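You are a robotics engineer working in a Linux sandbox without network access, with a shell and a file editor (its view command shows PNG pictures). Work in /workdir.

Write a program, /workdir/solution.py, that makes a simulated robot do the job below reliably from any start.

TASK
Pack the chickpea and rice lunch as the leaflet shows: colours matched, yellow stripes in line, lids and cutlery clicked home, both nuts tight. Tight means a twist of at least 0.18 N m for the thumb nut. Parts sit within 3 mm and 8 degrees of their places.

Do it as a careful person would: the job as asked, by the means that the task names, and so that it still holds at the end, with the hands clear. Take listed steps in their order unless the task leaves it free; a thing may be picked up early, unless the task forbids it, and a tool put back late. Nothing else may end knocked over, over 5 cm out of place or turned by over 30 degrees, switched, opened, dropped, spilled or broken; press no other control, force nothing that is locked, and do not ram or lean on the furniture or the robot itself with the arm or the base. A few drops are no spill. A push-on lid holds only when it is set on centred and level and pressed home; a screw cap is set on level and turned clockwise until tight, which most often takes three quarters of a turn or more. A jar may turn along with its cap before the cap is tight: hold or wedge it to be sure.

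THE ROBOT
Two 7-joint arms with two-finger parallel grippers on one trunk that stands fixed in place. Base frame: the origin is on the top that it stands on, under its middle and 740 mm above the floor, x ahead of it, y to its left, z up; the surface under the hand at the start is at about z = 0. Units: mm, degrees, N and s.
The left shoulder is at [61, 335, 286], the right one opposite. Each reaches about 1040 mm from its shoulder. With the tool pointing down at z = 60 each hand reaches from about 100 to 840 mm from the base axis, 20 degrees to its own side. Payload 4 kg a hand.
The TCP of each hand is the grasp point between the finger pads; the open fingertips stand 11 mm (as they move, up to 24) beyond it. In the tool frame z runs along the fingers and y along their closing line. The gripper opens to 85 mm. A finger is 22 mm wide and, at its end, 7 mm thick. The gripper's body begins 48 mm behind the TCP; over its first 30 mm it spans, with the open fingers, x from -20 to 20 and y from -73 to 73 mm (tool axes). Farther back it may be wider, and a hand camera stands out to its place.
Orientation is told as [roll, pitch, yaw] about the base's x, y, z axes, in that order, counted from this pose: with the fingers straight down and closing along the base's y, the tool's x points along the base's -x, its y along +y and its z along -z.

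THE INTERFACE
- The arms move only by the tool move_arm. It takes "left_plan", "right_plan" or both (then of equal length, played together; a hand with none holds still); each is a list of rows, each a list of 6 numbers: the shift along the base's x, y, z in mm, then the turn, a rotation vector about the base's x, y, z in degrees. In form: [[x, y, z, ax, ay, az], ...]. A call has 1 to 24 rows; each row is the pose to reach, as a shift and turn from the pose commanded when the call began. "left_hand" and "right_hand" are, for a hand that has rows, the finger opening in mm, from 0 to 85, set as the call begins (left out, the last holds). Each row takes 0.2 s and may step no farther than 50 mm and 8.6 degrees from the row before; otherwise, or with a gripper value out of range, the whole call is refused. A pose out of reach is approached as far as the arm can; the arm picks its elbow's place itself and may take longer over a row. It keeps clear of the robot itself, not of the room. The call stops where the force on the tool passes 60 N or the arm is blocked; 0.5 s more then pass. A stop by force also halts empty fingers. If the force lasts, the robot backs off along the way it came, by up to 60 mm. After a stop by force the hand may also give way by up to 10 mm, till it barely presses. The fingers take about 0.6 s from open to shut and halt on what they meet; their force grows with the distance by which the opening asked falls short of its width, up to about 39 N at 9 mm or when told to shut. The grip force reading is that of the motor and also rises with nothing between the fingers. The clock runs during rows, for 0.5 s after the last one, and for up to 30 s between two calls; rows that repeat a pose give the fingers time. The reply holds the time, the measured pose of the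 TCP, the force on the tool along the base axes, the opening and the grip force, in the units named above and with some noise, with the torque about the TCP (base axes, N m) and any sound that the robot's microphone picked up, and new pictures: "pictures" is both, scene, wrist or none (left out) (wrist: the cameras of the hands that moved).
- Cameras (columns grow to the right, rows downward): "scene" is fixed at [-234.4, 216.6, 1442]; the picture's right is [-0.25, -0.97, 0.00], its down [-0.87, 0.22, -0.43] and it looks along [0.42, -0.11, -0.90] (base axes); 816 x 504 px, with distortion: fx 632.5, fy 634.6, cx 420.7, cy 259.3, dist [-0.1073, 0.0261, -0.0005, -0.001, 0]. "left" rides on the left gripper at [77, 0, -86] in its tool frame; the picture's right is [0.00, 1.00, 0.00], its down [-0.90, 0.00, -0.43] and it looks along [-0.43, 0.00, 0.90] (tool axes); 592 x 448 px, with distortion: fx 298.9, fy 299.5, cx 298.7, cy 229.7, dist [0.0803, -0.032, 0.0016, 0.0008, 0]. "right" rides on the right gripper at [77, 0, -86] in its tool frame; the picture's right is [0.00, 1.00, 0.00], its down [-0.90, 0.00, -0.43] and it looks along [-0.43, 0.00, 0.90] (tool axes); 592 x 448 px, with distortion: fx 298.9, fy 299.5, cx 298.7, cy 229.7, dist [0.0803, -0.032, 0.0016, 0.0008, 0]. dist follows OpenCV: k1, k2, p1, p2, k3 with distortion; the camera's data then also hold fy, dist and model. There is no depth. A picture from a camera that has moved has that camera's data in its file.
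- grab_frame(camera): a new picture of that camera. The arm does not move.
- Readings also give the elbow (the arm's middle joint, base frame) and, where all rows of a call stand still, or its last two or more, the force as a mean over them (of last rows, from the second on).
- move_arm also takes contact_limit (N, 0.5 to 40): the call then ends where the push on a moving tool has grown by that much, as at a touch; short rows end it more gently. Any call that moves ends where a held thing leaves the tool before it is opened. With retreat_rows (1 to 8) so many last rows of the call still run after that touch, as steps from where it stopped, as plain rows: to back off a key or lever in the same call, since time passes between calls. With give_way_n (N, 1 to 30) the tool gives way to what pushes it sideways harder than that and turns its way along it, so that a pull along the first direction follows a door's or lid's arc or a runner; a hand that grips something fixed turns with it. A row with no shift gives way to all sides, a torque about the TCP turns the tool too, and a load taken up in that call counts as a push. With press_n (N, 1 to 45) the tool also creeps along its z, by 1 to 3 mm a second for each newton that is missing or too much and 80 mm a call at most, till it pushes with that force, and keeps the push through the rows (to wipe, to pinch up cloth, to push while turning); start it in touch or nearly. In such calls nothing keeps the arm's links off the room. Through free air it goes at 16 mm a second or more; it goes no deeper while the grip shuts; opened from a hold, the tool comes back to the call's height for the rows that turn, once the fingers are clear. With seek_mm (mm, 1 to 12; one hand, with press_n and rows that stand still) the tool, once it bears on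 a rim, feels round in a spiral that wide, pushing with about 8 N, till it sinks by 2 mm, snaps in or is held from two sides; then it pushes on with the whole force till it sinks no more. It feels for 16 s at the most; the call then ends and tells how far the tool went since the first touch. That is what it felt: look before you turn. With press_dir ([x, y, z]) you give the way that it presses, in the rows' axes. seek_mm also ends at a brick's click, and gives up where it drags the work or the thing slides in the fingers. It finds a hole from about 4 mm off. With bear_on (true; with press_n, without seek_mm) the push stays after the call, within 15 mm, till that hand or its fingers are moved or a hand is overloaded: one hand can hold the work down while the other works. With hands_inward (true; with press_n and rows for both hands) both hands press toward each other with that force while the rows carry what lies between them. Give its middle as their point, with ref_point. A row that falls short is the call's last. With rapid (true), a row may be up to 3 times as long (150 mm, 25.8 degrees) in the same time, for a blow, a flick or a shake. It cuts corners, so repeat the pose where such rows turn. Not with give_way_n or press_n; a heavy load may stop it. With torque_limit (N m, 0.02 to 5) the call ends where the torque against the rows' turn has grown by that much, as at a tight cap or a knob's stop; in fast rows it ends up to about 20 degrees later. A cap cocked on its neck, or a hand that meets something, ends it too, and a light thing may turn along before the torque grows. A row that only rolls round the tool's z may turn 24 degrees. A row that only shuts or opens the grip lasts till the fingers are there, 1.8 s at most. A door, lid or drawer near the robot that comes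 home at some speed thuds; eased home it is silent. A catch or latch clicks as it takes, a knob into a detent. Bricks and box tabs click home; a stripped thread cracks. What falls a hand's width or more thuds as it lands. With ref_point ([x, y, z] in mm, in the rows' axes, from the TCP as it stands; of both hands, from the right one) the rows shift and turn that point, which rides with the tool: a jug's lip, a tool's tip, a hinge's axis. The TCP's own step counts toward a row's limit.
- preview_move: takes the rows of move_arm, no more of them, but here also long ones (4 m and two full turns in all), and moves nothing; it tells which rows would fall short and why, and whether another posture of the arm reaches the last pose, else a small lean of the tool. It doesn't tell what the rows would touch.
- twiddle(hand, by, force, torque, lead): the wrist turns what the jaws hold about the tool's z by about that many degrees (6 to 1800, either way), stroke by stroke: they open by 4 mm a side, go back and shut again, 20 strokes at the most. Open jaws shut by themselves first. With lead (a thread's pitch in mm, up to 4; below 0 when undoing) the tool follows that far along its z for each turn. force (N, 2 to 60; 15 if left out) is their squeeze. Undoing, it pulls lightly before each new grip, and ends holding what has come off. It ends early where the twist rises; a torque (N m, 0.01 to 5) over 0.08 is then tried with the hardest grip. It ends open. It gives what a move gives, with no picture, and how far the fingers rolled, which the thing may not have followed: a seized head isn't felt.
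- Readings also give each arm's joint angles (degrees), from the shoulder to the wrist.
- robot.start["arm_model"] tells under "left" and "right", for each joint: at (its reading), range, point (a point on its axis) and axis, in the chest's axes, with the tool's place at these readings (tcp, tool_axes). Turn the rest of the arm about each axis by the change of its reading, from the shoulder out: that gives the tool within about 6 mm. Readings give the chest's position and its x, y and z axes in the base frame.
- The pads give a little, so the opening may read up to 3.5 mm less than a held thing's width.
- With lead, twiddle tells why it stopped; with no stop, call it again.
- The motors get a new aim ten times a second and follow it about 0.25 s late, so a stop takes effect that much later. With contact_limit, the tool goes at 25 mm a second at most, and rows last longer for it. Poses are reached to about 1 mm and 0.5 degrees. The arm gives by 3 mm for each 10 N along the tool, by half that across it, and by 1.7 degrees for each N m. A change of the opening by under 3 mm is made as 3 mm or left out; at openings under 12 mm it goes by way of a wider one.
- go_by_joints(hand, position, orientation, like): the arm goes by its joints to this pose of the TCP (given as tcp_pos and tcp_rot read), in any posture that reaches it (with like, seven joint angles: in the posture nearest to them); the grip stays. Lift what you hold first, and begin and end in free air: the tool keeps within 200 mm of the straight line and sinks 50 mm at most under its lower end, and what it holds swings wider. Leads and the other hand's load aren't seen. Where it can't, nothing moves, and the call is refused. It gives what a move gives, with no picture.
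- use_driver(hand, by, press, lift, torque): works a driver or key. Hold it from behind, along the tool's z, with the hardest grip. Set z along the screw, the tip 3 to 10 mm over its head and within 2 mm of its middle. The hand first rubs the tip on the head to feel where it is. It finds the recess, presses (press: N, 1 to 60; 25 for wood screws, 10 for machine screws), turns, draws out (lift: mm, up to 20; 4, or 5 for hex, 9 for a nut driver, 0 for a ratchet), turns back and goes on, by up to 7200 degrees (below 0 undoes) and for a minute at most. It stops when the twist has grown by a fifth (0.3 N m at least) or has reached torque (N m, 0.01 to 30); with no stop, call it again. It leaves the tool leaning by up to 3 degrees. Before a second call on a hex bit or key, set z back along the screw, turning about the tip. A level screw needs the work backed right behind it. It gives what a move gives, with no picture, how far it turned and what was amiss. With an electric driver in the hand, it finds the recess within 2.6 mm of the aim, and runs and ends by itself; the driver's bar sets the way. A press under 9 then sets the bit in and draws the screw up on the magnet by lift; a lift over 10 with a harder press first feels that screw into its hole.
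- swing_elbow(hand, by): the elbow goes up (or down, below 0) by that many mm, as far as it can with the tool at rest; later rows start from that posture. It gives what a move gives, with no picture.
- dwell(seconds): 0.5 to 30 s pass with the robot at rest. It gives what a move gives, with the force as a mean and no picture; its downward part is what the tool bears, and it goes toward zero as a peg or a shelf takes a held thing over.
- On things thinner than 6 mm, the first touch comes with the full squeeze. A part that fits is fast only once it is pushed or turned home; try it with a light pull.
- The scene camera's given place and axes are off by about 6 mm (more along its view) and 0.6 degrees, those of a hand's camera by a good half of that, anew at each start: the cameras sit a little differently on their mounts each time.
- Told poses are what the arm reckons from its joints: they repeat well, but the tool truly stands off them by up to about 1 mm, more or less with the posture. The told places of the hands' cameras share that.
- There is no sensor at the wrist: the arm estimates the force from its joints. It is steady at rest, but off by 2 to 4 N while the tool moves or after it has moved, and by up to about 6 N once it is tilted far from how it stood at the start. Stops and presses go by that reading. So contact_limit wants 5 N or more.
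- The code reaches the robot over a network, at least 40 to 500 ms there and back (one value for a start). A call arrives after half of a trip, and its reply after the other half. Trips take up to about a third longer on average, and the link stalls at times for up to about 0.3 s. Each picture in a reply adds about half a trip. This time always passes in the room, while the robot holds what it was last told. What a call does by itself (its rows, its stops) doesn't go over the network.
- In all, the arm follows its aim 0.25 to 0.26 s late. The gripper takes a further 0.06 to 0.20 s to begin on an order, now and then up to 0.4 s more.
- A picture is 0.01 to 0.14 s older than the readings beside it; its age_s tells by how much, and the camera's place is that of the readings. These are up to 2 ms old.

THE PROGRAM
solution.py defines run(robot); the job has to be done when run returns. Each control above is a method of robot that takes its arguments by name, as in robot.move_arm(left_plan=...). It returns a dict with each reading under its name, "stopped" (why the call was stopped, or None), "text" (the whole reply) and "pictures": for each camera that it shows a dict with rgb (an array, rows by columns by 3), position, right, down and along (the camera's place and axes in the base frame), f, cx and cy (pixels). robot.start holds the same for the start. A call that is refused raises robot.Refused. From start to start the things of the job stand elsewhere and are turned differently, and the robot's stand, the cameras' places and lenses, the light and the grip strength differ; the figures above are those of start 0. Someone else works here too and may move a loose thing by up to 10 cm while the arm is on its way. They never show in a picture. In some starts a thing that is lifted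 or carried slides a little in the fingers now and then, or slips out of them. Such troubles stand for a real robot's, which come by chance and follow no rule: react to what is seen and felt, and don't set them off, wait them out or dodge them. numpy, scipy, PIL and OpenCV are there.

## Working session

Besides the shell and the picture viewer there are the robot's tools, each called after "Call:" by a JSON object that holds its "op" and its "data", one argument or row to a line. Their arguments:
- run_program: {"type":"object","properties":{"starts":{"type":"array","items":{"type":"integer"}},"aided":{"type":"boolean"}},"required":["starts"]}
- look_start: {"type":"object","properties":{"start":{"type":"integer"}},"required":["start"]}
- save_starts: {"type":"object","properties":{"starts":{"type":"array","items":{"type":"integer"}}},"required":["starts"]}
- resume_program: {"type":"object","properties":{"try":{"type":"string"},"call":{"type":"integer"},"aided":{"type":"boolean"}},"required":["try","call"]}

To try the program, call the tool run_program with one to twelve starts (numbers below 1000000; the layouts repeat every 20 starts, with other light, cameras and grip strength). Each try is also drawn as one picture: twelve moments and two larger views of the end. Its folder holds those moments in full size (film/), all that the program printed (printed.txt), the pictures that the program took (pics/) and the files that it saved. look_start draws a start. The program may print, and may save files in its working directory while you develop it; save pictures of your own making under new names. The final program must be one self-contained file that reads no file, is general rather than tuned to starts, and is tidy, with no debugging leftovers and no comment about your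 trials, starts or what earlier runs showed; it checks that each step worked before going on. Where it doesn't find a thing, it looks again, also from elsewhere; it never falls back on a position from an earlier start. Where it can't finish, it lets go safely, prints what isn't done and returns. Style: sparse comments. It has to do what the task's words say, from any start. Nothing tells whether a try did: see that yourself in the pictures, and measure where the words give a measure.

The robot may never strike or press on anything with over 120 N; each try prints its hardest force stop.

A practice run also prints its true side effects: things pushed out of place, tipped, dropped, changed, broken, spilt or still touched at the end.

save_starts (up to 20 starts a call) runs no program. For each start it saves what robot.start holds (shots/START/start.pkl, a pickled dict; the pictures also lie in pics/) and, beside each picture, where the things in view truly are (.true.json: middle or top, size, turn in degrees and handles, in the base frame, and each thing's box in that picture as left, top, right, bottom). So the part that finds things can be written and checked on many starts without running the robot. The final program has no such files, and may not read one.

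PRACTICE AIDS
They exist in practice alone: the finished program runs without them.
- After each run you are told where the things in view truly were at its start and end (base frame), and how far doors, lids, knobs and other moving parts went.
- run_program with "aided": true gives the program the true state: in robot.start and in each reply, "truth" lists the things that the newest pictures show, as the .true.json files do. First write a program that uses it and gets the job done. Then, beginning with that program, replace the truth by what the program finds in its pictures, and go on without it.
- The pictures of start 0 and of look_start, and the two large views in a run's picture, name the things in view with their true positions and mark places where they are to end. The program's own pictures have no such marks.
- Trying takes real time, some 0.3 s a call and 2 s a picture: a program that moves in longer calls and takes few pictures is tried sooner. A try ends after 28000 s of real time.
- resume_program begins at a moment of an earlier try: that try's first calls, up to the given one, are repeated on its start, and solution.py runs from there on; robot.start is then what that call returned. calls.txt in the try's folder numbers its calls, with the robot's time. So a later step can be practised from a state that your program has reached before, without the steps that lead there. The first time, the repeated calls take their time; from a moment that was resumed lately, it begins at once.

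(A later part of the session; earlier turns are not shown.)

```bash
cd /workdir; cat src/job.py
```

```text
# ---------------------------------------------------------------- the job

STEPS = (('tub',), ('lid',), ('shallow',), ('pot',), ('cap',), ('cover',), ('nut',), CUTLERY)
SNAPS = ('lid', 'cap', *CUTLERY)
FIXED, FIRM, SLIDING = [0.01] * 6, (2, 0.5, 0.05, 0.05, 0.05, 1), (3, 0.5, 3, 0.05, 4, 1)
TIGHT = 0.35
REGRIP = 8.0
HOPS = [(0, 0)] + [(r * np.cos(a), r * np.sin(a)) for r, count in ((1.2, 6), (2.4, 10))
                   for a in np.arange(count) * 2 * np.pi / count]
Choice = namedtuple('Choice', 'cost part hand grip skew seat', defaults=[None] * 4)


class Packer(Looker):
    def __init__(self, robot):
        super().__init__(robot)
        self.failures, self.knocks = [], 0
        self.unheard, self.doubts = [], []
        self.rod_views = []
        self.set_aside, self.missed = False, None

    # ---- choosing grips and places

    def cost(self, hand, part, pose, opening):
        """How bad it is to have the hand there; infinite where it would touch or has failed twice."""
        failed = sum(ramp(max(distance(pose, at), angle(pose, at)), 30, 10) for h, p, at in self.failures if h is hand and p is part)
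        least = min(self.room(raised(pose, up), opening, part) for up in (0, 25, 50))
        return np.inf if least < 1.5 or failed > 1.9 else 2 * ramp(least, 6, 1.5) + 0.3 * ramp(least, 20, 6) + 1.5 * failed

    def setting(self, hand, part, hold, known=None):
        """The cheapest seat for a part that is held like this."""
        known = {} if known is None else known
        best = (np.inf, None)
        for seat in self.seats(part):
            pose = seat.pose @ inv(hold)
            key = (hand.side, *np.round(pose[:3, :3].ravel(), 2), *np.round(pose[:2, 3]))
            if key not in known:
                known[key] = hand.strain(pose) + 0.5 * hand.strain(raised(pose, 90))
                if part.kind == 'nut' and tilt_of(pose @ DOWN) > 3:
                    known[key] = np.inf
                if known[key] < np.inf:
                    known[key] += self.cost(hand, part, pose, GRIPS[part.kind][0] + 6)
            best = min(best, (known[key] + angle(pose, hand.aim) / 1500 * (hand.load is part), seat), key=lambda b: b[0])
        return best

    def choose(self, part, hands):
        """The cheapest hand and grip, with the seat that they reach, if any. A skew grip reaches none."""
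        width, offers = GRIPS[part.kind][0], []
        for skew, hand, (cost, grip) in product([np.eye(4), *skews(part)], hands, grips(part)):
            pose = part.pose @ skew @ grip
            cost += hand.strain(pose) + 0.5 * (hand.strain(raised(pose, 60)) == np.inf) + 0.2 * (hand is not self.busy)
            offers.append((cost + (REGRIP + tilt_of(skew) / 8) * (tilt_of(skew) > 1), hand, grip, skew))
        best, known = Choice(np.inf, part), {}
        for cost, hand, grip, skew in sorted(offers, key=lambda offer: offer[0]):
            if cost >= best.cost:
                break
            lift = max(0, 1.5 - self.headroom(part.pose @ skew @ grip, width))
            grip, seat = raised(grip, min(lift, 2)), None
            cost += lift / 3 + self.cost(hand, part, part.pose @ skew @ grip, width + 12)
            if cost < best.cost and tilt_of(skew) < 1:
                extra, seat = self.setting(hand, part, inv(grip), known)
                cost += min(extra, REGRIP)
            if cost < best.cost:
                best = Choice(cost, part, hand, grip, skew, seat)
        return best

    def clearing(self, hand):
        """A free spot on the mat where the load can be put down and taken anew, or else the place it came from."""
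        part, chart = hand.load, self.ground.chart
        free = self.ground.mat.copy()
        for other in self.standing():
            free &= ~chart.footprint(other, other.pose, LEEWAY * (self.box_moved and other in self.packed))
        space = CELL * cv2.distanceTransform(np.uint8(free), cv2.DIST_L2, 5)
        points = np.vstack([part.skin[::4] * share for share in (1, 0.6, 0.2)])
        onward = [min((h.ease(seat.pose) for seat in self.seats(part)), default=0) for h in self.hands]
        offers = []
        for x, y, yaw in product(range(230, 560, 25), range(-300, 600, 25), range(0, 360, 30)):
            place = shift(x, y, MAT) @ turn(z=yaw)
            room, pose = space[chart.cells(apply(place, points))].min(), place @ inv(hand.hold)
            if room > 10:
                again = min(h.ease(pose) + cost for h, cost in zip(self.hands, onward))
                offers.append((hand.strain(pose) + min(again, REGRIP) + 2 * ramp(room, 70, 10)
                               + distance(place, self.deep.pose) / 500 + distance(pose, hand.aim) / 1000, place))
        for cost, place in sorted(offers, key=lambda offer: offer[0]):
            if cost + self.cost(hand, part, place @ inv(hand.hold), GRIPS[part.kind][0] + 12) < np.inf:
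                return place
        return part.last

    @contextmanager
    def attempt(self, hand, part, pose):
        """Counts any trouble against this pose of the hand."""
        try:
            yield
        except Trouble:
            self.failures.append((hand, part, pose))
            raise

    # ---- taking

    def fetch(self, parts):
        """Goes for the easiest of the parts; tells whether a hand can get at any."""
        cost, part, hand, grip, skew, seat = min((self.choose(p, self.hands) for p in parts), key=lambda c: c.cost)
        if cost == np.inf:
            return False
        note('=====', part.name, cost, hand.side, grip, tilt_of(skew), seat is not None)
        with self.attempt(hand, part, part.pose @ skew @ grip):
            self.rod_views = []
            if seat and part.colour == 'teal':
                over = tool(*self.deep.pose[:2, 3], ROD_TOP, yaw_of(seat.pose @ grip))
                self.rod_views = [self.travel(hand, self.viewpoint(hand, over, 110, -15), 85, look=True)]
            self.inspect(hand, part, skew @ grip)
        choice = self.choose(part, [hand])
        if choice.hand:
            with self.attempt(hand, part, part.pose @ choice.skew @ choice.grip):
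                self.grasp(hand, part, choice.grip, choice.skew)
        return True

    def make_room(self, part):
        """Takes a neighbour away from a part that no hand can get at, or else has the part looked at anew."""
        self.failures = []
        near = [p for p in self.standing(part) if p not in self.packed
                and distance(p.pose, part.pose) < p.radius + part.radius + 30]
        note('make room', part.name, [p.name for p in near])
        if near and self.fetch(near):
            self.set_aside = True
        else:
            part.lose(part.pose)

    def inspect(self, hand, part, grip):
        """Measures the part from two near views on the way down to it."""
        views = [self.travel(hand, self.viewpoint(hand, part.pose @ grip, 110, 45), 85, look=True)]
        obstacles = self.obstacles(part, part.pose)
        part.pose, support = fit(part, views, part.pose, (8, 8, 1, 1, 1, 8), (8, 4, 2), obstacles)
        if support > 0.3:
            views.append(self.travel(hand, self.viewpoint(hand, part.pose @ grip, 60, -10), look=True))
            part.pose, support = self.measure(part, views, obstacles)
        if support < 0.45:
            part.lose(part.pose)
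            raise Trouble(f'the {part.name} is not where it was')

    def grasp(self, hand, part, grip, skew):
        width, pose = GRIPS[part.kind][0], part.pose @ skew @ grip
        self.travel(hand, raised(pose, 60), width + 14)
        hand.way(hand.from_polar(np.r_[450, -25 * hand.sign, 200, hand.polar(pose)[3], 0, 0, 0]), lambda at: at[2, 3] > 150)
        if not hand.reaches([hand.aim, pose]):
            raise Trouble(f'the {hand.side} arm cannot get down to the {part.name}')
        hand.go(raised(pose, 25))
        # A low part that the last grip missed is taken with the fingertips down on the ground.
        lowest = raised(pose, -5 * (part is self.missed and part.height < 15))
        stopped = hand.play(paced([hand.aim, lowest], 6) + [lowest], look=True, contact_limit=8)
        if stopped and hand.pose[2, 3] > pose[2, 3] + 5.5:
            note('met', pose, hand.pose, hand.read('force'), hand.view() and '')
            part.lose(part.pose)
            raise Trouble(f'the fingers met something at the {part.name}')
        seen, support = fit(part, [hand.view()], part.pose, (2, 2, 0.05, 0.05, 0.05, 2), (5, 3, 1.5), self.obstacles(part, pose))
        note('before', inv(part.pose) @ seen, support, bool(stopped), distance(hand.pose, pose))
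        if support < 0.3 and tilt_of(skew) < 1 or distance(seen, part.pose) > 4:
            part.lose(part.pose)
            raise Trouble(f'the {part.name} is not between the fingers')
        hand.play([raised(hand.aim, 1.5 if stopped else 0)] * 3, 0, look=True)
        note('grip', part.name, hand.read('finger_gap'), hand.read('grip_force'), hand.read('force'))
        if not max(width / 2, width - 4) < hand.read('finger_gap') < width + 4:
            hand.play([hand.aim] * 2, min(width + 14, 85))
            part.lose(part.pose)
            self.missed = part
            raise Trouble(f'the grip missed the {part.name}')
        off = inv(hand.pose) @ part.pose @ skew @ grip
        hand.load, hand.hold = part, twist(off[:3, 3] * (1, 0, 1), rotvec(off) * (0, 1, 0)) @ inv(grip)
        part.lose(part.pose)
        hand.hold = hand.fit_load(hand.view(), FIRM, (3, 1.5, 1))[0]
        note('held', (hand.hold @ grip)[:3, 3])
        askew = hand.read('finger_gap') > width + 1.2 or tilt_of(part.last if part.kind == 'nut' else skew) > 1
        self.set_aside, self.missed = askew or part is self.missed, None
        if hand.feel(raised(hand.aim, 25), 18, 4):
            self.release(hand)
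            raise Trouble(f'the {part.name} is caught')

    def check_hold(self, hand, view):
        """Follows a load that has slid in the fingers; tells whether it is still held well enough."""
        _, still = hand.fit_load(view, FIXED, (1,))
        firm, support = hand.fit_load(view, FIRM, (2, 1, 1))
        free, best = max((hand.fit_load(view, SLIDING, (4, 2, 1, 1), sunk) for sunk in (0, -3, 3, 7)), key=lambda f: f[1])
        note('hold', still, firm[:3, 3] - hand.hold[:3, 3], support, free[:3, 3] - hand.hold[:3, 3], angle(free, hand.hold), best)
        slid = still < 0.5 * best or still < 0.15
        if slid or hand.load.period and best > support + 0.12:
            hand.hold = free
        elif support > still + 0.08:
            hand.hold = firm
        view.load = [(solid, view.tool @ hand.hold) for solid in hand.load.solids]
        self.set_aside |= slid
        return not self.set_aside

    # ---- setting

    def release(self, hand):
        part, hand.load = hand.load, None
        part.pose = hand.pose @ hand.hold
        hand.play([hand.aim] * 2, GRIPS[part.kind][0] + 7)
        hand.go(raised(hand.aim, 30), step=15)

    def put_down(self, hand):
        part = hand.load
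        pose = self.clearing(hand) @ inv(hand.hold)
        note('put down', part.name, pose)
        with self.attempt(hand, part, pose):
            self.travel(hand, raised(pose, 60))
            hand.go(raised(pose, 15), step=20)
            hand.feel(raised(pose, -12), 6)
        self.release(hand)
        part.pose = levelled(part.pose, MAT)

    def set_back(self, hand):
        hand.feel(raised(hand.aim, -5 - (hand.pose @ hand.hold)[2, 3]), 6, 4)
        self.release(hand)

    def outlook(self, hand, seat):
        """A pose over the seat from which the camera sees it past the load."""
        view, offers = copy.copy(hand.seen), []
        for x, y in ((0, 0), (-35, 0), (-60, 0), (15, 30), (15, -30), (15, 70), (15, -70)):
            with suppress(Trouble):
                view.tool = self.viewpoint(hand, seat.pose @ inv(hand.hold) @ shift(x, y), seat.entry + 20)
                view.load = [(solid, view.tool @ hand.hold) for solid in hand.load.solids]
                near = apply(seat.host.pose, seat.guide.skin)
                near = near[np.linalg.norm(near - seat.pose[:3, 3], axis=1) < hand.load.radius + 30]
                merit = np.sqrt(np.mean(view.within(view.project(near)) & ~view.hidden(near, ())))
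                merit += np.sqrt(shown(view, self.deep, self.deep.pose, ())) - np.hypot(x, y) / 400
                offers.append((merit, view.tool))
        if not offers:
            raise Trouble('there is no room over the box')
        return max(offers, key=lambda offer: offer[0])[1]

    def deliver(self, hand):
        part = hand.load
        seat = self.setting(hand, part, hand.hold)[1]
        if seat is None or self.box_moved or self.set_aside:
            return self.put_down(hand)
        with self.attempt(hand, part, seat.pose @ inv(hand.hold)):
            views = [self.travel(hand, self.outlook(hand, seat), look=True)]
            if not self.check_hold(hand, views[0]) or self.setting(hand, part, hand.hold)[1] is None:
                return self.put_down(hand)
            self.box_moved = not self.measure_box(views)
            if self.box_moved:
                raise Trouble('the box is not where it was')
            views.append(self.travel(hand, raised(seat.pose, seat.entry + 8) @ inv(hand.hold), look=True))
            if not self.check_hold(hand, views[1]):
                return self.put_down(hand)
            self.measure_box(views)
            self.measure_seat(self.rod_views + views, seat)
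            self.lower(hand, seat)
        if part.kind == 'nut':
            return self.run_down(hand, seat)
        home = part.kind not in SNAPS or self.press(hand)
        self.release(hand)
        self.check_seat(hand, part, seat)
        if not home:
            self.unheard.append(part)
            if self.unheard.count(part) < 3:
                self.packed.remove(part)
                raise Trouble(f'the {part.name} did not click home')
            self.doubts.append(f'the {part.name} was not heard to click home')

    def lower(self, hand, seat):
        """Lets the load down into its seat, and feels round for the way in where it stands on an edge."""
        kind = hand.load.kind
        rest = {'lid': 4.5, 'cap': 4.5, 'fork': 6, 'spoon': 6, 'nut': 8}.get(kind, 3)

        def height():
            return (inv(seat.pose) @ hand.pose @ hand.hold)[2, 3]

        for x, y in HOPS:
            goal = shift(x, y) @ seat.pose @ inv(hand.hold)
            above = raised(goal, seat.entry + 2.5)
            hand.follow([hand.aim, raised(hand.aim, max(0, above[2, 3] - hand.aim[2, 3])), above], step=8)
            if not hand.feel(raised(goal, max(seat.entry - 5, 0)), 6, 1) and seat.entry > 20:
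                hand.feel(raised(goal, 5), 8, 4)
            note('  hop', x, y, inv(seat.pose) @ hand.pose @ hand.hold, hand.read('force'))
            if height() < seat.entry - 2.5 and not hand.heard:
                hand.feel(raised(goal, -8), 7, 1.5)
                note('  down', inv(seat.pose) @ hand.pose @ hand.hold, hand.read('force'))
            if height() < rest or hand.heard:
                return
        self.set_aside = True
        hand.go(raised(hand.aim, seat.entry + 10 - height()), step=8)
        raise Trouble(f'the {hand.load.name} does not go into its place')

    def press(self, hand):
        """Presses the load home, harder each time; tells whether it was heard to snap."""
        for force in (14, 24, 34):
            if hand.heard:
                break
            hand.feel(raised(hand.aim, -force - 6), force)
            note('  press', force, hand.pose @ hand.hold, hand.heard)
        return hand.heard

    def check_seat(self, hand, part, seat):
        """Counts the part as packed once a picture shows it in its place."""
        part.pose = seat.pose
        over = tool(*seat.pose[:3, 3], yaw_of(hand.aim))
        for up, back in ((100, 0), (140, 40)):
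            view = self.travel(hand, self.viewpoint(hand, over, up, back), 85, look=True)
            self.packed.append(part)
            self.measure_box([view])
            self.packed.pop()
            pose, support = fit(part, [view], seat.pose, SEATED, (3, 1.5, 1), self.obstacles(part, seat.pose))
            note('RESULT', part.name, inv(seat.pose) @ pose, support)
            if support > 0.4 and distance(pose, seat.pose) < 3:
                part.pose = pose
                self.packed.append(part)
                return
        part.lose(seat.pose)
        raise Trouble(f'the {part.name} is not seen in its place')

    # ---- the nuts

    def upright(self, hand, nut, roll):
        """The hand over a rod, with its fingertips just above the cover's ear."""
        x, y = nut.pose[:2, 3]
        z = MAT + DEEP + SHALLOW + EAR + 5 + fingertip(GRIPS['nut'][0])
        return tool(x, y, z, hand.polar(tool(x, y, z, 0))[1] + roll)

    def roll_to(self, hand, nut, roll):
        hand.roll(hand.wound() - roll)
        hand.go(self.upright(hand, nut, roll), step=5)

    def run_down(self, hand, seat):
        """Spins a nut most of the way down. Tightened alone, it would lever the cover off the other rod."""
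        nut, width = hand.load, GRIPS['nut'][0]
        hand.load, nut.pose = None, shift(*(hand.pose @ hand.hold)[:2, 3], seat.pose[2, 3] + 2)
        left = 4.5 * 360
        for _ in range(12):
            start = hand.wound()
            hand.roll(np.clip(start - 75, 5, left), torque_limit=0.5)
            left -= start - hand.wound()
            note('    turned', left, hand.read('force'), hand.read('moment'), hand.pose, hand.read('joint angles'))
            hand.play([hand.aim], width + 9)
            if left < 20:
                break
            self.roll_to(hand, nut, 285)
            hand.play([hand.aim], 0)
            if abs(hand.read('finger_gap') - width) > 3.5:
                hand.play([hand.aim], width + 14)
                hand.go(raised(hand.aim, 40), step=15)
                nut.lose(nut.pose)
                raise Trouble('the nut has come off its rod')
        self.packed.append(nut)
        hand.go(raised(hand.aim, 40), width + 12, step=15)

    def tighten(self, nut):
        """Twists a nut tight; tells how far the fingers rolled until then."""
        width = GRIPS['nut'][0]
        if self.box_moved:
            self.find_box()
        hand = min(self.hands, key=lambda h: h.ease(nut.pose) + 0.3 * (h is not self.busy))
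        view = self.travel(hand, self.viewpoint(hand, self.upright(hand, nut, 240), 55, 10), 85, look=True)
        self.box_moved = not self.measure_box([view])
        ear = self.deep.pose @ shift(np.sign(apply(inv(self.deep.pose), nut.pose[:3, 3])[0]) * ROD)
        guess = shift(*ear[:2, 3], nut.pose[2, 3])
        nut.pose, support = fit(nut, [view], guess, (0.7, 0.7, 3, 0.01, 0.01, 0.01), (4, 2, 1))
        note('nut', guess, nut.pose, support)
        if self.box_moved or support < 0.35:
            nut.pose = guess
            raise Trouble('the nut is not seen on its rod')
        pose = self.upright(hand, nut, 240)
        hand.go(raised(pose, 25), width + 14)
        stopped, turned = hand.play(paced([hand.aim, pose], 6), contact_limit=8), 0.0
        while not stopped and turned < 8 * 360:
            self.roll_to(hand, nut, 240)
            hand.take(self.robot.twiddle(hand=hand.side, by=180, torque=TIGHT, lead=1.0), moved=True)
            stopped, turned = hand.reply['stopped'], turned + max(hand.reply['fingers rolled'], 1)
            note('  twiddle', hand.reply['fingers rolled'], hand.reply['strokes'], stopped, hand.pose, hand.wound(), hand.read('joint angles'), hand.read('moment'))
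        hand.play([hand.aim], width + 14)
        hand.go(raised(hand.aim, 40), step=15)
        if 'torque asked' not in (stopped or ''):
            raise Trouble('the nut did not get tight')
        return turned

    def tighten_both(self):
        """Tightens the nuts in turn until one is found still tight after the other."""
        nuts, tight = self.packed[:-3:-1], 0
        for k in range(8):
            try:
                turned = self.tighten(nuts[k % 2])
                note('===== tighten', turned)
                tight += 1
                if tight > 2 and turned < 60:
                    return
            except (Trouble, self.robot.Refused) as trouble:
                self.report(trouble)
                tight = 0
        if tight < 2:
            self.doubts.append('the nuts are not both tight')

    # ---- the steps

    def report(self, trouble):
        note('TROUBLE', trouble)
        self.knocks += isinstance(trouble, Blocked)
        if self.knocks > 3:
            raise trouble
        print(f'{trouble}; trying again')

    def install(self, parts):
        """Packs one of these parts."""
        for _ in range(32):
            try:
                if self.busy.load:
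                    self.deliver(self.busy)
                elif self.box_moved:
                    self.find_box()
                elif lost := [p for p in parts if p.pose is None]:
                    self.locate(lost[0])
                elif not self.fetch(parts):
                    self.make_room(parts[0])
            except (Trouble, self.robot.Refused) as trouble:
                self.report(trouble)
            if self.packed[-1] in parts:
                return
        raise Trouble(f'the {parts[0].name} could not be packed')

    def pack(self):
        self.take_stock()
        for kinds in STEPS:
            while parts := [p for p in self.loose() if p.kind in kinds]:
                self.install(parts)
            if kinds == ('nut',):
                self.tighten_both()

    def finish(self):
        """Puts down what is still held and takes the hand away."""
        hand = self.busy
        for way in (self.put_down, self.set_back, self.release):
            if hand and hand.load:
                with suppress(Trouble, self.robot.Refused):
                    way(hand)
        if hand:
            with suppress(Trouble, self.robot.Refused):
                self.travel(hand, hand.park)


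def run(robot):
    packer = Packer(robot)
    try:
        packer.pack()
    except Exception as trouble:
        print(f'Giving up: {trouble}.')
    packer.finish()
    undone = [f'the {part.name} is not packed' for part in packer.loose()] + packer.doubts
    print('Not done: ' + '; '.join(undone) + '.' if undone else 'The lunch is packed.')
```

```bash
cd /workdir; for d in runs/030_*; do echo $d; cat $d/printed.txt | tail -8; done; cat sm.sh; ls runs/030_start99
```

```text
runs/030_start101
The lunch is packed.
runs/030_start102
The lunch is packed.
runs/030_start103
The lunch is packed.
runs/030_start104
The lunch is packed.
runs/030_start105
The lunch is packed.
runs/030_start106
The lunch is packed.
runs/030_start107
The lunch is packed.
runs/030_start108
The lunch is packed.
runs/030_start99
The lunch is packed.
for d in runs/$1_*; do echo "## $d $(tail -1 $d/calls.txt | cut -d' ' -f1-3) $(grep -c '^  view' $d/log.txt) views, $(grep -c RESULT $d/log.txt) results, $(grep -c '^  hop' $d/log.txt) hops, $(grep ^cpu $d/log.txt)"; awk '/^=====/{c=$2" "$3} /TROUBLE|FAULT|^blocked|^met|make room|gone|put down|Error|find box|located|thud|crack|passed its|held thing/{print "   ["c"] "$0}' $d/log.txt | cut -c1-170 | head -${2:-14}; done
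calls.txt
film
film.png
log.txt
pics
printed.txt
replies.txt
solution.py
views.pkl
```

```bash
cd /workdir; cat src/head.py src/geo.py src/parts.py
```

```text
"""Packs the chickpea and rice lunch box in the order of its leaflet."""
import copy
from collections import namedtuple
from contextlib import contextmanager, suppress
from functools import lru_cache
from itertools import product

import cv2
import numpy as np
from numpy.linalg import inv
from scipy.spatial.transform import Rotation
# ---------------------------------------------------------------- geometry

def shift(x=0.0, y=0.0, z=0.0):
    T = np.eye(4)
    T[:3, 3] = x, y, z
    return T


def twist(move=(0, 0, 0), degrees=(0, 0, 0)):
    T = shift(*move)
    T[:3, :3] = cv2.Rodrigues(np.radians(np.asarray(degrees, float)))[0]
    return T


def turn(x=0.0, y=0.0, z=0.0):
    return twist(degrees=(x, y, z))


def apply(T, points):
    return np.asarray(points, float) @ T[:3, :3].T + T[:3, 3]


def rotvec(T):
    return Rotation.from_matrix(T[:3, :3]).as_rotvec(degrees=True)


def wrap(degrees, period=360.0):
    return (degrees + period / 2) % period - period / 2


def yaw_of(T):
    """Heading of a frame, read from its y axis."""
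    return np.degrees(np.arctan2(-T[0, 1], T[1, 1]))


def tilt_of(T):
    return np.degrees(np.arccos(np.clip(T[2, 2], -1, 1)))


def distance(A, B):
    return np.linalg.norm(A[:3, 3] - B[:3, 3])


def angle(A, B):
    return np.linalg.norm(rotvec(A @ inv(B)))


def levelled(T, z=None):
    return shift(T[0, 3], T[1, 3], T[2, 3] if z is None else z) @ turn(z=yaw_of(T))


def rounded(length, width, radius):
    corners = []
    for k, (sx, sy) in enumerate(((1, 1), (-1, 1), (-1, -1), (1, -1))):
        a = np.radians(np.linspace(90 * k, 90 * k + 90, 13))
        corners.append(np.c_[sx * (length / 2 - radius) + radius * np.cos(a),
                             sy * (width / 2 - radius) + radius * np.sin(a)])
    return np.vstack(corners)


def oval(length, width=None):
    a = np.radians(np.arange(0, 360, 6))
    return np.c_[length / 2 * np.cos(a), (width or length) / 2 * np.sin(a)]


FACETS = np.c_[np.cos(np.radians(np.arange(0, 360, 15))), np.sin(np.radians(np.arange(0, 360, 15)))]


class Solid:
    """A convex outline drawn out along z; with a wall it is an open cup. Without a colour it shows no edges."""

    def __init__(self, outline, low, high, colour=None, at=None, wall=0.0, floor=0.0, hole=False):
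        self.outline = np.asarray(outline, float)
        self.low, self.high, self.colour = low, high, colour
        self.wall, self.floor, self.hole = wall, floor, hole
        self.at = np.eye(4) if at is None else at
        self.reach = (self.outline @ FACETS.T).max(0)
        self.middle = apply(self.at, np.r_[self.outline.mean(0), (low + high) / 2])
        self.radius = np.hypot(np.linalg.norm(self.outline - self.outline.mean(0), axis=1).max(), (high - low) / 2)
        sides = np.roll(self.outline, -1, 0) - self.outline
        length = np.linalg.norm(sides, axis=1)
        ends = np.cumsum(length)
        count = int(np.clip(ends[-1] / 3, 12, 120))
        along = (np.arange(count) + 0.5) * ends[-1] / count
        k = np.searchsorted(ends, along)
        self.tangents = sides[k] / length[k, None]
        self.points = self.outline[k] + self.tangents * (along - ends[k] + length[k])[:, None]
        self.normals = np.c_[self.tangents[:, 1], -self.tangents[:, 0]]

    def clearance(self, pose, points):
        """Distance of the points from the solid, negative inside."""
        p = apply(inv(pose @ self.at), points)
        side = (p[:, :2] @ FACETS.T - self.reach).max(1)
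        rise = np.maximum(p[:, 2] - self.high, self.low - p[:, 2])
        outer = np.hypot(np.maximum(side, 0), np.maximum(rise, 0)) + np.minimum(np.maximum(side, rise), 0)
        if self.wall:
            outer = np.maximum(outer, np.minimum(-side - self.wall, p[:, 2] - self.low - self.floor))
        return outer

    def hides(self, pose, points, eye, grow=0.0):
        """Which of the points the solid hides from the eye."""
        back = inv(pose @ self.at)
        p = apply(back, points)
        d = apply(back, eye) - p
        rate = d[:, :2] @ FACETS.T
        rate[np.abs(rate) < 1e-9] = 1e-9
        room = self.reach - p[:, :2] @ FACETS.T
        dz = np.where(np.abs(d[:, 2]) < 1e-9, 1e-9, d[:, 2])
        t0, t1 = (self.low - grow - p[:, 2]) / dz, (self.high + grow - p[:, 2]) / dz
        first = np.maximum(np.minimum(t0, t1), 0.6 / np.linalg.norm(d, axis=1))
        last = np.minimum(np.maximum(t0, t1), 1)

        def span(offset):
            t = (room + offset) / rate
            return (np.maximum(first, np.where(rate < 0, t, -1).max(1)),
                    np.minimum(last, np.where(rate > 0, t, 2).min(1)))

        a, b = span(grow)
        if not self.wall:
            return b > a
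        c, e = span(-self.wall - grow)
        sunk = np.minimum(p[:, 2] + a * dz, p[:, 2] + b * dz) < self.low + self.floor - 0.5
        return (b > a) & ((c > a + 1e-6) | (e < b - 1e-6) | sunk)

    def skin(self, step=8.0):
        rim = self.points[::max(1, int(step / 3))]
        levels = np.linspace(self.low, self.high, int(np.ceil((self.high - self.low) / step)) + 1)
        return apply(self.at, np.vstack([np.c_[rim, np.full(len(rim), z)] for z in levels]))

    def edges(self, eye):
        """Edge points that face the eye, with their tangents, outward directions and kinds."""
        eye = apply(inv(self.at), eye)
        sight = eye[:2] - self.points
        lean = (sight * self.normals).sum(1) / np.hypot(np.linalg.norm(sight, axis=1), eye[2] - self.high)
        pixel = np.linalg.norm(eye) / 300
        depth = lean * (self.high - self.low) / pixel
        found = []

        def add(keep, z, kind, inset=0.0, sign=1):
            zero = np.zeros(keep.sum())
            found.append((np.c_[(self.points - inset * self.normals)[keep], zero + z],
                          np.c_[self.tangents[keep], zero], sign * np.c_[self.normals[keep], zero], zero + kind))

        if self.hole:
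            add(np.ones(len(lean), bool), self.high, CREASE, sign=-1)
        else:
            add(lean <= 0, self.high, OUTLINE)
            add(lean > 0, self.low, FOOT)
            if not self.wall or self.wall > 2 * pixel:
                add(depth > 3, self.high, CREASE)
            if self.wall > 2 * pixel:
                add(lean < -0.05, self.high, CREASE, self.wall, -1)
            if self.wall:
                add((lean > 0) & (depth + self.wall / pixel > 1.5), self.high, LIP, self.wall, -1)
            ray = self.outline - eye[:2]
            aim = ray.mean(0)
            if self.high - self.low > 8 and np.linalg.norm(aim) > 1 and (eye[:2] @ FACETS.T > self.reach + 2).any():
                bearing = np.arctan2(aim[0] * ray[:, 1] - aim[1] * ray[:, 0], ray @ aim)
                z = np.arange(self.low + 2.5, self.high - 2, 3.0)
                for k, sign in ((bearing.argmax(), 1), (bearing.argmin(), -1)):
                    out = sign * np.array([-ray[k, 1], ray[k, 0], 0]) / np.linalg.norm(ray[k])
                    found.append((np.c_[np.tile(self.outline[k], (len(z), 1)), z], np.tile([0, 0, 1.0], (len(z), 1)),
                                  np.tile(out, (len(z), 1)), np.full(len(z), OUTLINE)))
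        points, tangents, outward, kinds = (np.concatenate(f) for f in zip(*found))
        R = self.at[:3, :3]
        return apply(self.at, points), tangents @ R.T, outward @ R.T, kinds.astype(int)


OUTLINE, FOOT, CREASE, LIP = range(4)


def block(x0, x1, y0, y1, z0, z1, colour=None, radius=0.3):
    return Solid(rounded(x1 - x0, y1 - y0, radius), z0, z1, colour, shift((x0 + x1) / 2, (y0 + y1) / 2))


def fingertip(gap):
    """How far the fingertips stand beyond the TCP."""
    return np.sqrt(57.5 ** 2 - (gap / 2 - 5.7) ** 2) - 33


@lru_cache(None)
def fingers(gap):
    """The solids of the hand that its camera can see, in the tool frame."""
    tip, half = fingertip(gap), gap / 2

    def side(profile, width):
        upright = np.array([[0, 0, 1, 0], [1, 0, 0, 0], [0, 1, 0, 0], [0, 0, 0, 1.0]])
        return [Solid(profile, -width / 2, width / 2, at=flip @ upright) for flip in (np.eye(4), turn(z=180))]

    return (side([(half, tip - 38), (half + 8, tip - 38), (half + 7, tip), (half, tip)], 22)
            + side([(half + 5, tip - 50), (half + 14, tip - 50), (half + 12, tip - 22), (half + 7, tip - 10),
                    (half + 5, tip - 10)], 16)
            + side([(half + 2, tip - 52), (half + 28, tip - 58), (half + 31, tip - 50), (half + 13, tip - 32),
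                    (half + 2, tip - 38)], 28)
            + side([(8, -84), (68, -92), (half + 31, tip - 52), (half + 2, tip - 42)], 28)
            + side([(7, -84), (20, -90), (half + 14, tip - 47), (half + 2, tip - 40)], 40)
            + [block(-22, 22, -40, 40, -90, -62)])


@lru_cache(None)
def gripper(gap):
    return fingers(gap) + [Solid(oval(78), -150, -76), Solid(oval(94), -330, -145), block(35, 106, -26, 26, -128, -66),
                           block(-58, -30, -15, 15, -128, -85), block(30, 70, -46, 46, -172, -145)]
# ---------------------------------------------------------------- the parts (origin: middle of the underside)

MAT = 6.0
ROD, ROD_TOP = 106.0, 128.0
DEEP, SHALLOW, FLOOR, PLATE, EAR = 62.0, 44.0, 4.0, 5.0, 8.0
FRAMES = {'white': -42.0, 'red': 42.0}
RINGS = {'orange': (45.0, 26.0), 'blue': (-45.0, 26.0), 'yellow': (45.0, -26.0), 'green': (-45.0, -26.0)}
CLIPS = {'black': 36.0, 'white': -36.0}
CUTLERY = ('fork', 'spoon')
CONTENTS = {'red tub': ('red', 'orange'), 'white tub': ('grain',), 'orange pot': ('orange', 'red'),
            'blue pot': ('blue', 'cream'), 'yellow pot': ('yellow', 'cream')}


def shapes(kind, colour):
    body = rounded(186, 116, 7)
    ends = [shift(-ROD), shift(ROD)]

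    def ears(height):
        return [Solid(oval(size), 0, height, 'teal', at, hole=size < 10) for size in (21.4, 7.7) for at in ends]

    if kind == 'rods':
        return [Solid(oval(5.4), 114, ROD_TOP - 0.3, 'steel', at) for at in ends]
    if kind == 'deep':
        return ([Solid(body, 0, DEEP, 'teal', wall=2.4, floor=FLOOR)]
                + [Solid(rounded(61, 106, 1), FLOOR, 10, c, shift(x), wall=3.4) for c, x in FRAMES.items()]
                + [Solid(rounded(25, 24.5, 6), 0, 10, 'teal', at) for at in ends]
                + [Solid(oval(5.4), 10, 114, None, at) for at in ends] + shapes('rods', 'steel'))
    if kind == 'shallow':
        return ([Solid(body, 0, SHALLOW, 'teal', wall=2.4, floor=FLOOR)] + ears(9.5)
                + [Solid(oval(45.4), FLOOR, 10, c, shift(*at), wall=2.8) for c, at in RINGS.items()])
    if kind == 'cover':
        return ([Solid(body, 0, PLATE - 0.3, 'teal')] + ears(EAR)
                + [block(-44.4, 44.4, -6, 6, 26, 35, 'teal', 2), block(-43, -33, -6, 6, 5, 26), block(33, 43, -6, 6, 5, 26)]
                + [block(-12, 12, -58.4, -49, 5.2, 5.6, 'yellow')]
                + [block(x - 5, x + 5, y + dy - 1.3, y + dy + 1.3, PLATE, 13.5, c)
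                   for c, y in CLIPS.items() for x in (-55, 8) for dy in (-9, 9)])
    if kind == 'tub':
        return [Solid(rounded(52, 98, 4), 0, 46, colour, wall=1.4, floor=38)]
    if kind == 'lid':
        return [Solid(rounded(57.3, 103.3, 1), 0, 12, colour)]
    if kind == 'pot':
        return [Solid(oval(38), 0, 30, colour, wall=1.2, floor=25)]
    if kind == 'cap':
        return [Solid(oval(42.6), 0, 12, colour)]
    if kind == 'nut':
        at = np.eye(4)
        return [Solid(oval(size), 4.5, 15.7, colour, at, hole=size < 10) for size in (26.5, 6.7)] + [Solid(oval(14), 0, 4.5)]
    if kind == 'spoon':
        return [block(-65, 23, -7, 7, 3, 10, colour, 2), block(-64, 23, -6, 6, 0, 2.5),
                Solid(oval(44.5, 31), 9.5, 11, colour, shift(43.5))]
    return [block(-65, 22, -6.7, 6.7, 1.5, 10, colour, 2),
            Solid([(20, -6), (34, -11.5), (65, -11.5), (65, 11.5), (34, 11.5), (20, 6)], 2, 5, colour)]


class Part:
    def __init__(self, kind, colour):
        self.kind, self.colour = kind, colour
        self.name = kind if colour == 'teal' or kind in ('nut', *CUTLERY) else f'{colour} {kind}'
        self.solids = shapes(kind, colour)
        self.height = self.solids[0].high
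        self.period = {'tub': 180, 'lid': 180, 'pot': 0, 'cap': 0, 'nut': 0}.get(kind, 360)
        self.looks = CONTENTS.get(self.name, (colour,))
        self.skin = np.vstack([s.skin() for s in self.solids if not s.hole and s.high - s.low > 1])
        self.radius = np.linalg.norm(self.skin[:, :2], axis=1).max()
        self.pose = self.last = None

    def lose(self, pose):
        self.pose, self.last = None, pose


class Assembly:
    """Parts that stand together, in the frame of the first."""

    def __init__(self, parts):
        self.colour, self.looks, self.height = parts[0].colour, parts[0].looks, parts[0].height
        self.solids = []
        for part in parts:
            frames = {id(s.at): inv(parts[0].pose) @ part.pose @ s.at for s in part.solids}
            for solid in part.solids:
                self.solids.append(copy.copy(solid))
                self.solids[-1].at = frames[id(solid.at)]
                self.solids[-1].middle = apply(inv(parts[0].pose) @ part.pose, solid.middle)


def kit():
    return ([Part(kind, 'teal') for kind in ('deep', 'shallow', 'cover')]
            + [Part(kind, colour) for kind in ('lid', 'tub') for colour in FRAMES]
            + [Part(kind, colour) for kind in ('cap', 'pot') for colour in RINGS]
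            + [Part('spoon', 'white'), Part('fork', 'black'), Part('nut', 'black'), Part('nut', 'black')])
```

```bash
cd /workdir; cat src/arm.py src/plan.py
```

```text
# ---------------------------------------------------------------- the arms

DOWN = np.diag([-1.0, 1, -1, 1])
WRIST, NEAR, FAR, APART, TRUNK = 310.0, 260.0, 712.0, 178.0, 75.0


class Trouble(Exception):
    """A step did not go as planned."""


class Blocked(Trouble):
    """An arm met something on its way."""


def tool(x, y, z, yaw, pitch=0.0):
    return shift(x, y, z) @ turn(z=yaw) @ turn(y=pitch) @ DOWN


def raised(pose, by):
    return shift(z=by) @ pose


def between(A, B, share):
    step = twist(degrees=share * rotvec(B @ inv(A))) @ A
    step[:3, 3] = A[:3, 3] + share * (B[:3, 3] - A[:3, 3])
    return step


def paced(poses, step=42.0, swing=7.5):
    """Rows along a path that start and end softly."""
    cost = np.cumsum([0] + [max(distance(A, B) / step, angle(A, B) / swing, 1e-6) for A, B in zip(poses, poses[1:])])
    count = int(np.ceil(1.4 * cost[-1]))
    time = np.arange(1, count + 1) / count
    places = np.interp(cost[-1] * (time - 0.4 * np.sin(2 * np.pi * time) / (2 * np.pi)), cost, np.arange(len(poses)))
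    starts = np.minimum(places.astype(int), len(poses) - 2)
    return [between(poses[k], poses[k + 1], p - k) for k, p in zip(starts, places)]


class Hand:
    """One arm: the pose last commanded, its camera's mount and what it holds."""

    def __init__(self, robot, side):
        self.robot, self.side = robot, side
        self.sign = 1 if side == 'left' else -1
        self.shoulder = np.array([61, 335 * self.sign, 286.0])
        parks = [tool(x, y * self.sign, 380, 180 + 60 * self.sign) for x, y in ((90, 790), (420, 640))]
        eye = robot.start['pictures']['scene']['position']
        self.park = parks[int(np.linalg.norm(raised(parks[0], 150)[:3, 3] - eye) < 330)]
        self.mount, self.mat = np.zeros(6), np.zeros(3)
        self.load = self.hold = self.seen = None
        self.heard = False
        self.take(robot.start, moved=True)

    def take(self, reply, moved=False):
        self.reply = reply
        self.pose = shift(*self.read('tcp_pos'))
        self.pose[:3, :3] = Rotation.from_euler('xyz', self.read('tcp_rot'), degrees=True).as_matrix() @ DOWN[:3, :3]
        if moved:
            self.aim = self.pose

    def read(self, name):
        return self.reply[f'{self.side}_{name}']

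    def polar(self, pose):
        """The wrist's distance and bearing from the shoulder, the TCP's height, the hand's roll and its lean."""
        out = apply(pose, (0, 0, -WRIST)) - self.shoulder
        bearing, yaw = np.degrees(np.arctan2(out[1], out[0])), yaw_of(pose)
        return np.r_[np.hypot(*out[:2]), bearing, pose[2, 3], (yaw - bearing) % 360, rotvec(turn(z=-yaw) @ pose @ DOWN)]

    def from_polar(self, polar):
        """The pose with these figures, drawn into reach."""
        radius, bearing, z, roll = polar[:4]
        pose = turn(z=bearing + roll) @ twist(degrees=polar[4:]) @ DOWN
        back = -WRIST * pose[:3, 2]
        rise = z + back[2] - self.shoulder[2]
        radius = np.clip(radius, np.sqrt(max(NEAR ** 2 - rise ** 2, 170 ** 2)), np.sqrt(FAR ** 2 - rise ** 2))
        out = np.array([np.cos(np.radians(bearing)), np.sin(np.radians(bearing))])
        pose[:3, 3] = *(self.shoulder[:2] + radius * out - back[:2]), z
        while radius > 400 and self.berth(pose) < APART:
            radius, pose[:2, 3] = radius - 4, pose[:2, 3] - 4 * out
        return pose

    def berth(self, pose):
        """The wrist's distance from the other upper arm when that is parked."""
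        upper = np.array([0.16, -0.34 * self.sign, 0.93])
        out = apply(pose, (0, 0, -WRIST)) - self.shoulder * (1, -1, 1)
        return np.linalg.norm(out - max(out @ upper, 0) * upper)

    def wound(self):
        """The hand's roll, counted on past a full turn."""
        rough = 180 - self.sign * self.read('joint angles')[6]
        return rough + wrap(self.polar(self.aim)[3] - rough)

    def strain(self, pose):
        """How awkward a pose is for the arm; infinite out of its reach."""
        wrist = apply(pose, (0, 0, -WRIST))
        span, berth = np.linalg.norm(wrist - self.shoulder), self.berth(pose)
        roll = abs(self.polar(pose)[3] - 180)
        if not NEAR <= span <= FAR or roll > 160 or berth < APART or wrist[0] < TRUNK:
            return np.inf
        return (2 * ramp(span, 370, NEAR) ** 2 + ramp(span, 660, FAR) + 2 * ramp(roll, 120, 160) ** 2
                + 2 * ramp(berth, APART + 40, APART) + 2 * ramp(wrist[0], TRUNK + 50, TRUNK))

    def ease(self, pose):
        """The strain of reaching straight down to the place of this pose."""
        x, y, z = pose[:3, 3]
        return self.strain(tool(x, y, z + 20, self.polar(tool(x, y, z, 0))[1] + 180))

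    def route(self, goal, clear, front=180.0):
        """Round the shoulder to the goal, no higher than it takes for each pose to be clear.

        The hand changes its reach, roll and lean at bearings within front of straight ahead."""
        a, b = self.polar(self.aim), self.polar(goal)
        stops = [a, *(np.r_[p[0], np.clip(p[1], -front, front), p[2:]] for p in (a, b)), b]
        counts = np.ceil(np.max(np.abs(np.diff(stops, axis=0)) / (20, 2.5, np.inf, 8, 4, 4, 4), 1) + (0, 1e-6, 0))
        line = np.vstack([a] + [np.linspace(p, q, int(n) + 1)[1:] for p, q, n in zip(stops, stops[1:], counts)])
        count = len(line) - 1
        for polar in line:
            polar[2] = min(a[2], b[2])
            while polar[2] < 370 and not clear(self.from_polar(polar)):
                polar[2] += 12
        z = np.maximum(line[:, 2], np.r_[a[2], np.zeros(count - 1), b[2]])
        steps = np.abs(np.arange(count + 1)[:, None] - np.arange(count + 1))
        z = (z - 25 * np.maximum(steps - 1, 0)).max(1)
        line[:, 2] = np.minimum(np.maximum.accumulate(z), np.maximum.accumulate(z[::-1])[::-1])
        if count == 1 and all(clear(pose) for pose in (self.aim, goal)):
            return [self.aim, goal]
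        return [self.aim, *(self.from_polar(polar) for polar in line), goal]

    def reaches(self, path):
        picks = np.unique(np.linspace(1, len(path) - 1, 24).round().astype(int))
        return 'short' not in self.robot.preview_move(**{f'{self.side}_plan': self.rows([path[k] for k in picks])})['text']

    def way(self, goal, clear):
        """A route that the arm can follow."""
        for front in (180, 55):
            path = self.route(goal, clear, front)
            if self.reaches(path):
                return path
        raise Trouble(f'the {self.side} arm cannot get there')

    def raise_elbow(self):
        """Swings the elbow back up if it has strayed to a side."""
        line = apply(self.pose, (0, 0, -WRIST)) - self.shoulder
        line /= np.linalg.norm(line)
        out = self.read('elbow') - self.shoulder
        out -= (out @ line) * line
        sag = np.linalg.norm(out) * np.hypot(*line[:2]) - out[2]
        if sag > 0.12 * np.linalg.norm(out):
            self.take(self.robot.swing_elbow(hand=self.side, by=float(max(sag, 10))))

    def rows(self, poses):
        rows, last = [], np.zeros(3)
        for pose in poses:
            spin = rotvec(pose @ inv(self.aim))
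            last = min((spin, spin * (1 - 360 / (np.linalg.norm(spin) + 1e-9)) if spin.any() else spin),
                       key=lambda s: np.linalg.norm(s - last))
            rows.append([float(v) for v in np.r_[pose[:3, 3] - self.aim[:3, 3], last]])
        return rows

    def play(self, poses, opening=None, look=False, **options):
        """Runs through the poses; tells why the arm stopped early, if it did."""
        if opening is not None:
            options[f'{self.side}_hand'] = float(np.clip(opening, 0, 85))
        self.heard = False
        for k in range(0, len(poses), 24):
            if look and k + 24 >= len(poses):
                options['pictures'] = 'wrist'
            line = [self.aim] + poses[k:k + 24]
            self.take(self.robot.move_arm(**{f'{self.side}_plan': self.rows(line[1:])}, **options))
            self.aim = line[-1]
            self.heard |= 'snap' in self.reply['text'] or 'click' in self.reply['text']
            if self.load and self.read('finger_gap') < GRIPS[self.load.kind][0] / 2:
                part, self.load, self.aim = self.load, None, self.pose
                part.lose(self.pose @ self.hold)
                raise Trouble(f'the {part.name} slipped out of the fingers')
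            if self.reply['stopped']:
                line = [between(A, B, share) for A, B in zip(line, line[1:]) for share in np.linspace(0, 1, 21)]
                self.aim = min(line, key=lambda p: distance(p, self.pose))
                return self.reply['stopped']
        return None

    def follow(self, path, opening=None, look=False, step=42.0):
        """Moves through free air."""
        poses = paced(path, step)
        stopped = self.play(poses + poses[-1:] * (2 * look), opening, look)
        if stopped or distance(self.pose, self.aim) > 7 or angle(self.pose, self.aim) > 3:
            note('blocked', stopped, self.aim, self.pose, distance(self.pose, self.aim), angle(self.pose, self.aim), self.read('joint angles'), self.read('force'))
            self.aim = self.pose
            raise Blocked(f'the {self.side} arm did not get through')
        if look:
            self.aim = between(self.aim, self.pose, 0.5 if distance(self.aim, self.pose) < 1.5 else 0.9)
            return self.view()

    def go(self, goal, opening=None, look=False, step=42.0):
        return self.follow([self.aim, goal], opening, look, step)

    def feel(self, goal, limit, step=2.0):
        """Goes straight towards the goal until the push grows by the limit; tells whether it did."""
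        count = int(np.ceil(distance(self.aim, goal) / step + 0.01))
        return bool(self.play([between(self.aim, goal, (k + 1) / count) for k in range(count)], contact_limit=limit))

    def roll(self, degrees, step=22.0, **options):
        """Rolls the hand about its own axis, clockwise as seen from above."""
        count = int(abs(degrees) / step) + 1
        stopped = self.play([self.aim @ turn(z=degrees * (k + 1) / count) for k in range(count)], **options)
        if stopped:
            self.aim = self.pose
        return stopped

    def slid(self, change, sunk):
        """The hold after the load has shifted and turned between the pads."""
        pads = shift(z=fingertip(GRIPS[self.load.kind][0]) - 8)
        return shift(z=sunk) @ pads @ twist(change[:3], change[3:]) @ inv(pads) @ self.hold

    def fit_load(self, view, spread, stages, sunk=0):
        """The hold that suits the view best, and its support."""
        camera = inv(view.pose) @ view.tool
        change, support, _ = align(lambda x: [Sighting(view, self.load, view.tool @ self.slid(x, sunk))],
                                   lambda x: [camera @ self.slid(x, sunk)], spread, stages)
        return self.slid(change, sunk), support

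    def view(self):
        self.seen = View(self.reply['pictures'][self.side], self.pose[:3, 3], self.read('finger_gap'), self.mount, self.mat)
        self.mat[2] = self.seen.mat[2]
        return self.seen

    def unwind(self):
        """Takes up the posture with the elbow high and every joint far from its limits."""
        if self.aim[2, 3] < 360:
            polar = self.polar(self.aim)
            polar[2] = 370
            self.play(paced([self.aim, self.from_polar(polar)]))
        pose = tool(330, 335 * self.sign + 70, 350, 90 * self.sign)
        self.take(self.robot.go_by_joints(hand=self.side, position=[float(v) for v in pose[:3, 3]],
                                          orientation=[0, 0, 90 * self.sign],
                                          like=[-14, 0, 0, 100, 0, 80, 90 + 14 * self.sign]))
        self.aim = pose
# ---------------------------------------------------------------- grips and free room

# kind: width between the pads, height of the fingertips, spots (x, y), headings of the hand
GRIPS = {'tub': (52.0, 27.0, [(0, y) for y in (0, 10, -10, 21, -21)], (90, -90)),
         'lid': (57.3, 2.0, [(0, y) for y in (0, 10, -10, 21, -21)], (90, -90)),
         'shallow': (2.8, 20.0, [(x, y) for x in (0, 20, -20) for y in (56.8, -56.8)], (0, 180)),
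         'cover': (12.2, 20.0, [(0, 0)], (0, 180)),
         'pot': (38.0, 12.0, [(0, 0)], range(0, 360, 15)),
         'cap': (43.6, 2.0, [(0, 0)], range(0, 360, 15)),
         'nut': (26.9, 3.0, [(0, 0)], range(0, 360, 15)),
         'fork': (14.2, 1.8, [(-23, 0)], (0, 180)),
         'spoon': (14.2, 1.8, [(-23, 0)], (0, 180))}
MARGIN, LEEWAY = 18.0, 110.0


def grips(part):
    """Poses of the tool in the part's frame, each with its cost. A leaning hand takes low parts with its lower corner."""
    width, height, spots, headings = GRIPS[part.kind]
    for pitch in (0, 10, -10, 20, -20, 30, -30, 40, -40):
        lean = pitch * (height < 10)
        lift, back = 5 * np.sin(np.radians(abs(lean))), shift(6 * np.sign(lean), 0, -fingertip(width))
        for x, y in spots:
            off = np.hypot(x - spots[0][0], abs(y) - abs(spots[0][1]))
            for yaw in headings:
                yield abs(pitch) / 10 + off / 20, tool(x, y, height + lift, yaw, pitch) @ back


def skews(part):
    """Turns, in a leaning part's frame, that bring the hand nearer to upright than the part is."""
    _, height, spots, _ = GRIPS[part.kind]
    pivot, axis = shift(*spots[0], height + 4), np.cross((0, 0, 1), part.pose[2, :3])
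    turns = {min(tilt_of(part.pose), most) for most in (12, 25)}
    return [pivot @ twist(degrees=by * axis / np.linalg.norm(axis)) @ inv(pivot) for by in turns if by > 5]


@lru_cache(None)
def hand_skin(gap):
    return np.vstack([solid.skin(12) for solid in gripper(gap)])


class Seat:
    """A place on a packed part. The entry is the height over it at which a load first meets the guide."""

    def __init__(self, host, at, entry, guide=None):
        self.host, self.at, self.entry, self.guide = host, at, entry, guide or host

    @property
    def pose(self):
        return self.host.pose @ self.at


class Scene:
    """Where everything is thought to be."""

    def __init__(self):
        self.parts = kit()
        self.deep, self.shallow, self.cover = self.parts[:3]
        self.rods = Part('rods', 'steel')
        self.ground = None
        self.fixtures = [(Solid(oval(104), 0, 345), shift(60, y)) for y in (-332, 332)]
        self.packed = [self.deep]
        self.box_moved = False

    def seats(self, part):
        """The places that the leaflet allows for the part."""
        kind, colour = part.kind, part.colour
        if kind == 'tub':
            bases = [(self.deep, shift(FRAMES[colour], 0, FLOOR), 6)]
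        elif kind == 'pot':
            bases = [(self.shallow, shift(*RINGS[colour], FLOOR), 6)]
        elif kind in ('lid', 'cap'):
            bases = [(p, shift(z=p.height - 8), 8) for p in self.parts if p.colour == colour and p.kind in ('tub', 'pot')]
        elif kind in CUTLERY:
            bases = [(self.cover, shift(0, CLIPS[colour], PLATE), 8.5)]
        else:
            z = {'shallow': DEEP, 'cover': DEEP + SHALLOW, 'nut': DEEP + SHALLOW + EAR}[kind]
            spots = [shift(x, 0, z) for x in ((-ROD, ROD) if kind == 'nut' else (0,))]
            bases = [(self.deep, at, ROD_TOP - z, self.rods) for at in spots
                     if not any(p.kind == kind and distance(p.pose, self.deep.pose @ at) < 50 for p in self.packed)]
        turns = {0: range(0, 360, 15), 180: (0, 180), 360: (0,)}[part.period]
        return [Seat(host, at @ turn(z=yaw), *rest) for host, at, *rest in bases if host in self.packed for yaw in turns]

    def loose(self):
        return [p for p in self.parts if p not in self.packed]

    def standing(self, but=None):
        return [p for p in self.parts if p.pose is not None and p is not but]

    def obstacles(self, but=None, near=None, reach=200.0):
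        return [(s, p.pose) for p in self.standing(but) if near is None or distance(p.pose, near) < reach + p.radius
                for s in p.solids if s.radius > 12]

    def room(self, pose, gap, but=None):
        """The hand's least distance from the things and the leaflet, and its body's from the mat."""
        skin = hand_skin(round(gap))
        least = min(50.0, apply(pose, skin[skin[:, 2] < -10])[:, 2].min() - MAT)
        points = [apply(p.pose, p.skin) for p in self.standing(but) if distance(p.pose, pose) < 260 + p.radius]
        if points:
            points = apply(inv(pose), np.vstack(points))
            for solid in gripper(round(gap)):
                near = points[np.linalg.norm(points - solid.middle, axis=1) < solid.radius + least]
                least = min(least, solid.clearance(np.eye(4), near).min(initial=least))
        for solid, at in self.fixtures:
            least = min(least, solid.clearance(at, apply(pose, skin)).min())
        return least

    def headroom(self, pose, gap):
        """The hand's height over the mat or the table."""
        points = apply(pose, hand_skin(round(gap)))
        return (points[:, 2] - self.ground.level(points)).min()

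    def passes(self, hand, pose, wary=False):
        """Whether the hand and its load keep above the things and off the leaflet; if wary, above a moved box too."""
        if self.ground is None:
            return pose[2, 3] > 320
        points = apply(pose, hand_skin(round(GRIPS[hand.load.kind][0] if hand.load else 85))[::3])
        if hand.load:
            points = np.vstack([points, apply(pose @ hand.hold, hand.load.skin[::3])])
        if points[:, 2].min() < 62:
            return False
        for part in self.standing(hand.load):
            low = points[points[:, 2] < part.pose[2, 3] + part.skin[:, 2].max() + MARGIN]
            local = apply(inv(part.pose), low)[:, :2]
            margin = MARGIN + LEEWAY * (part in self.packed and (wary or self.box_moved))
            if (np.abs(local) < np.abs(part.skin[:, :2]).max(0) + margin).all(1).any():
                return False
        return all(s.clearance(at, points).min() > 10 for s, at in self.fixtures)
```

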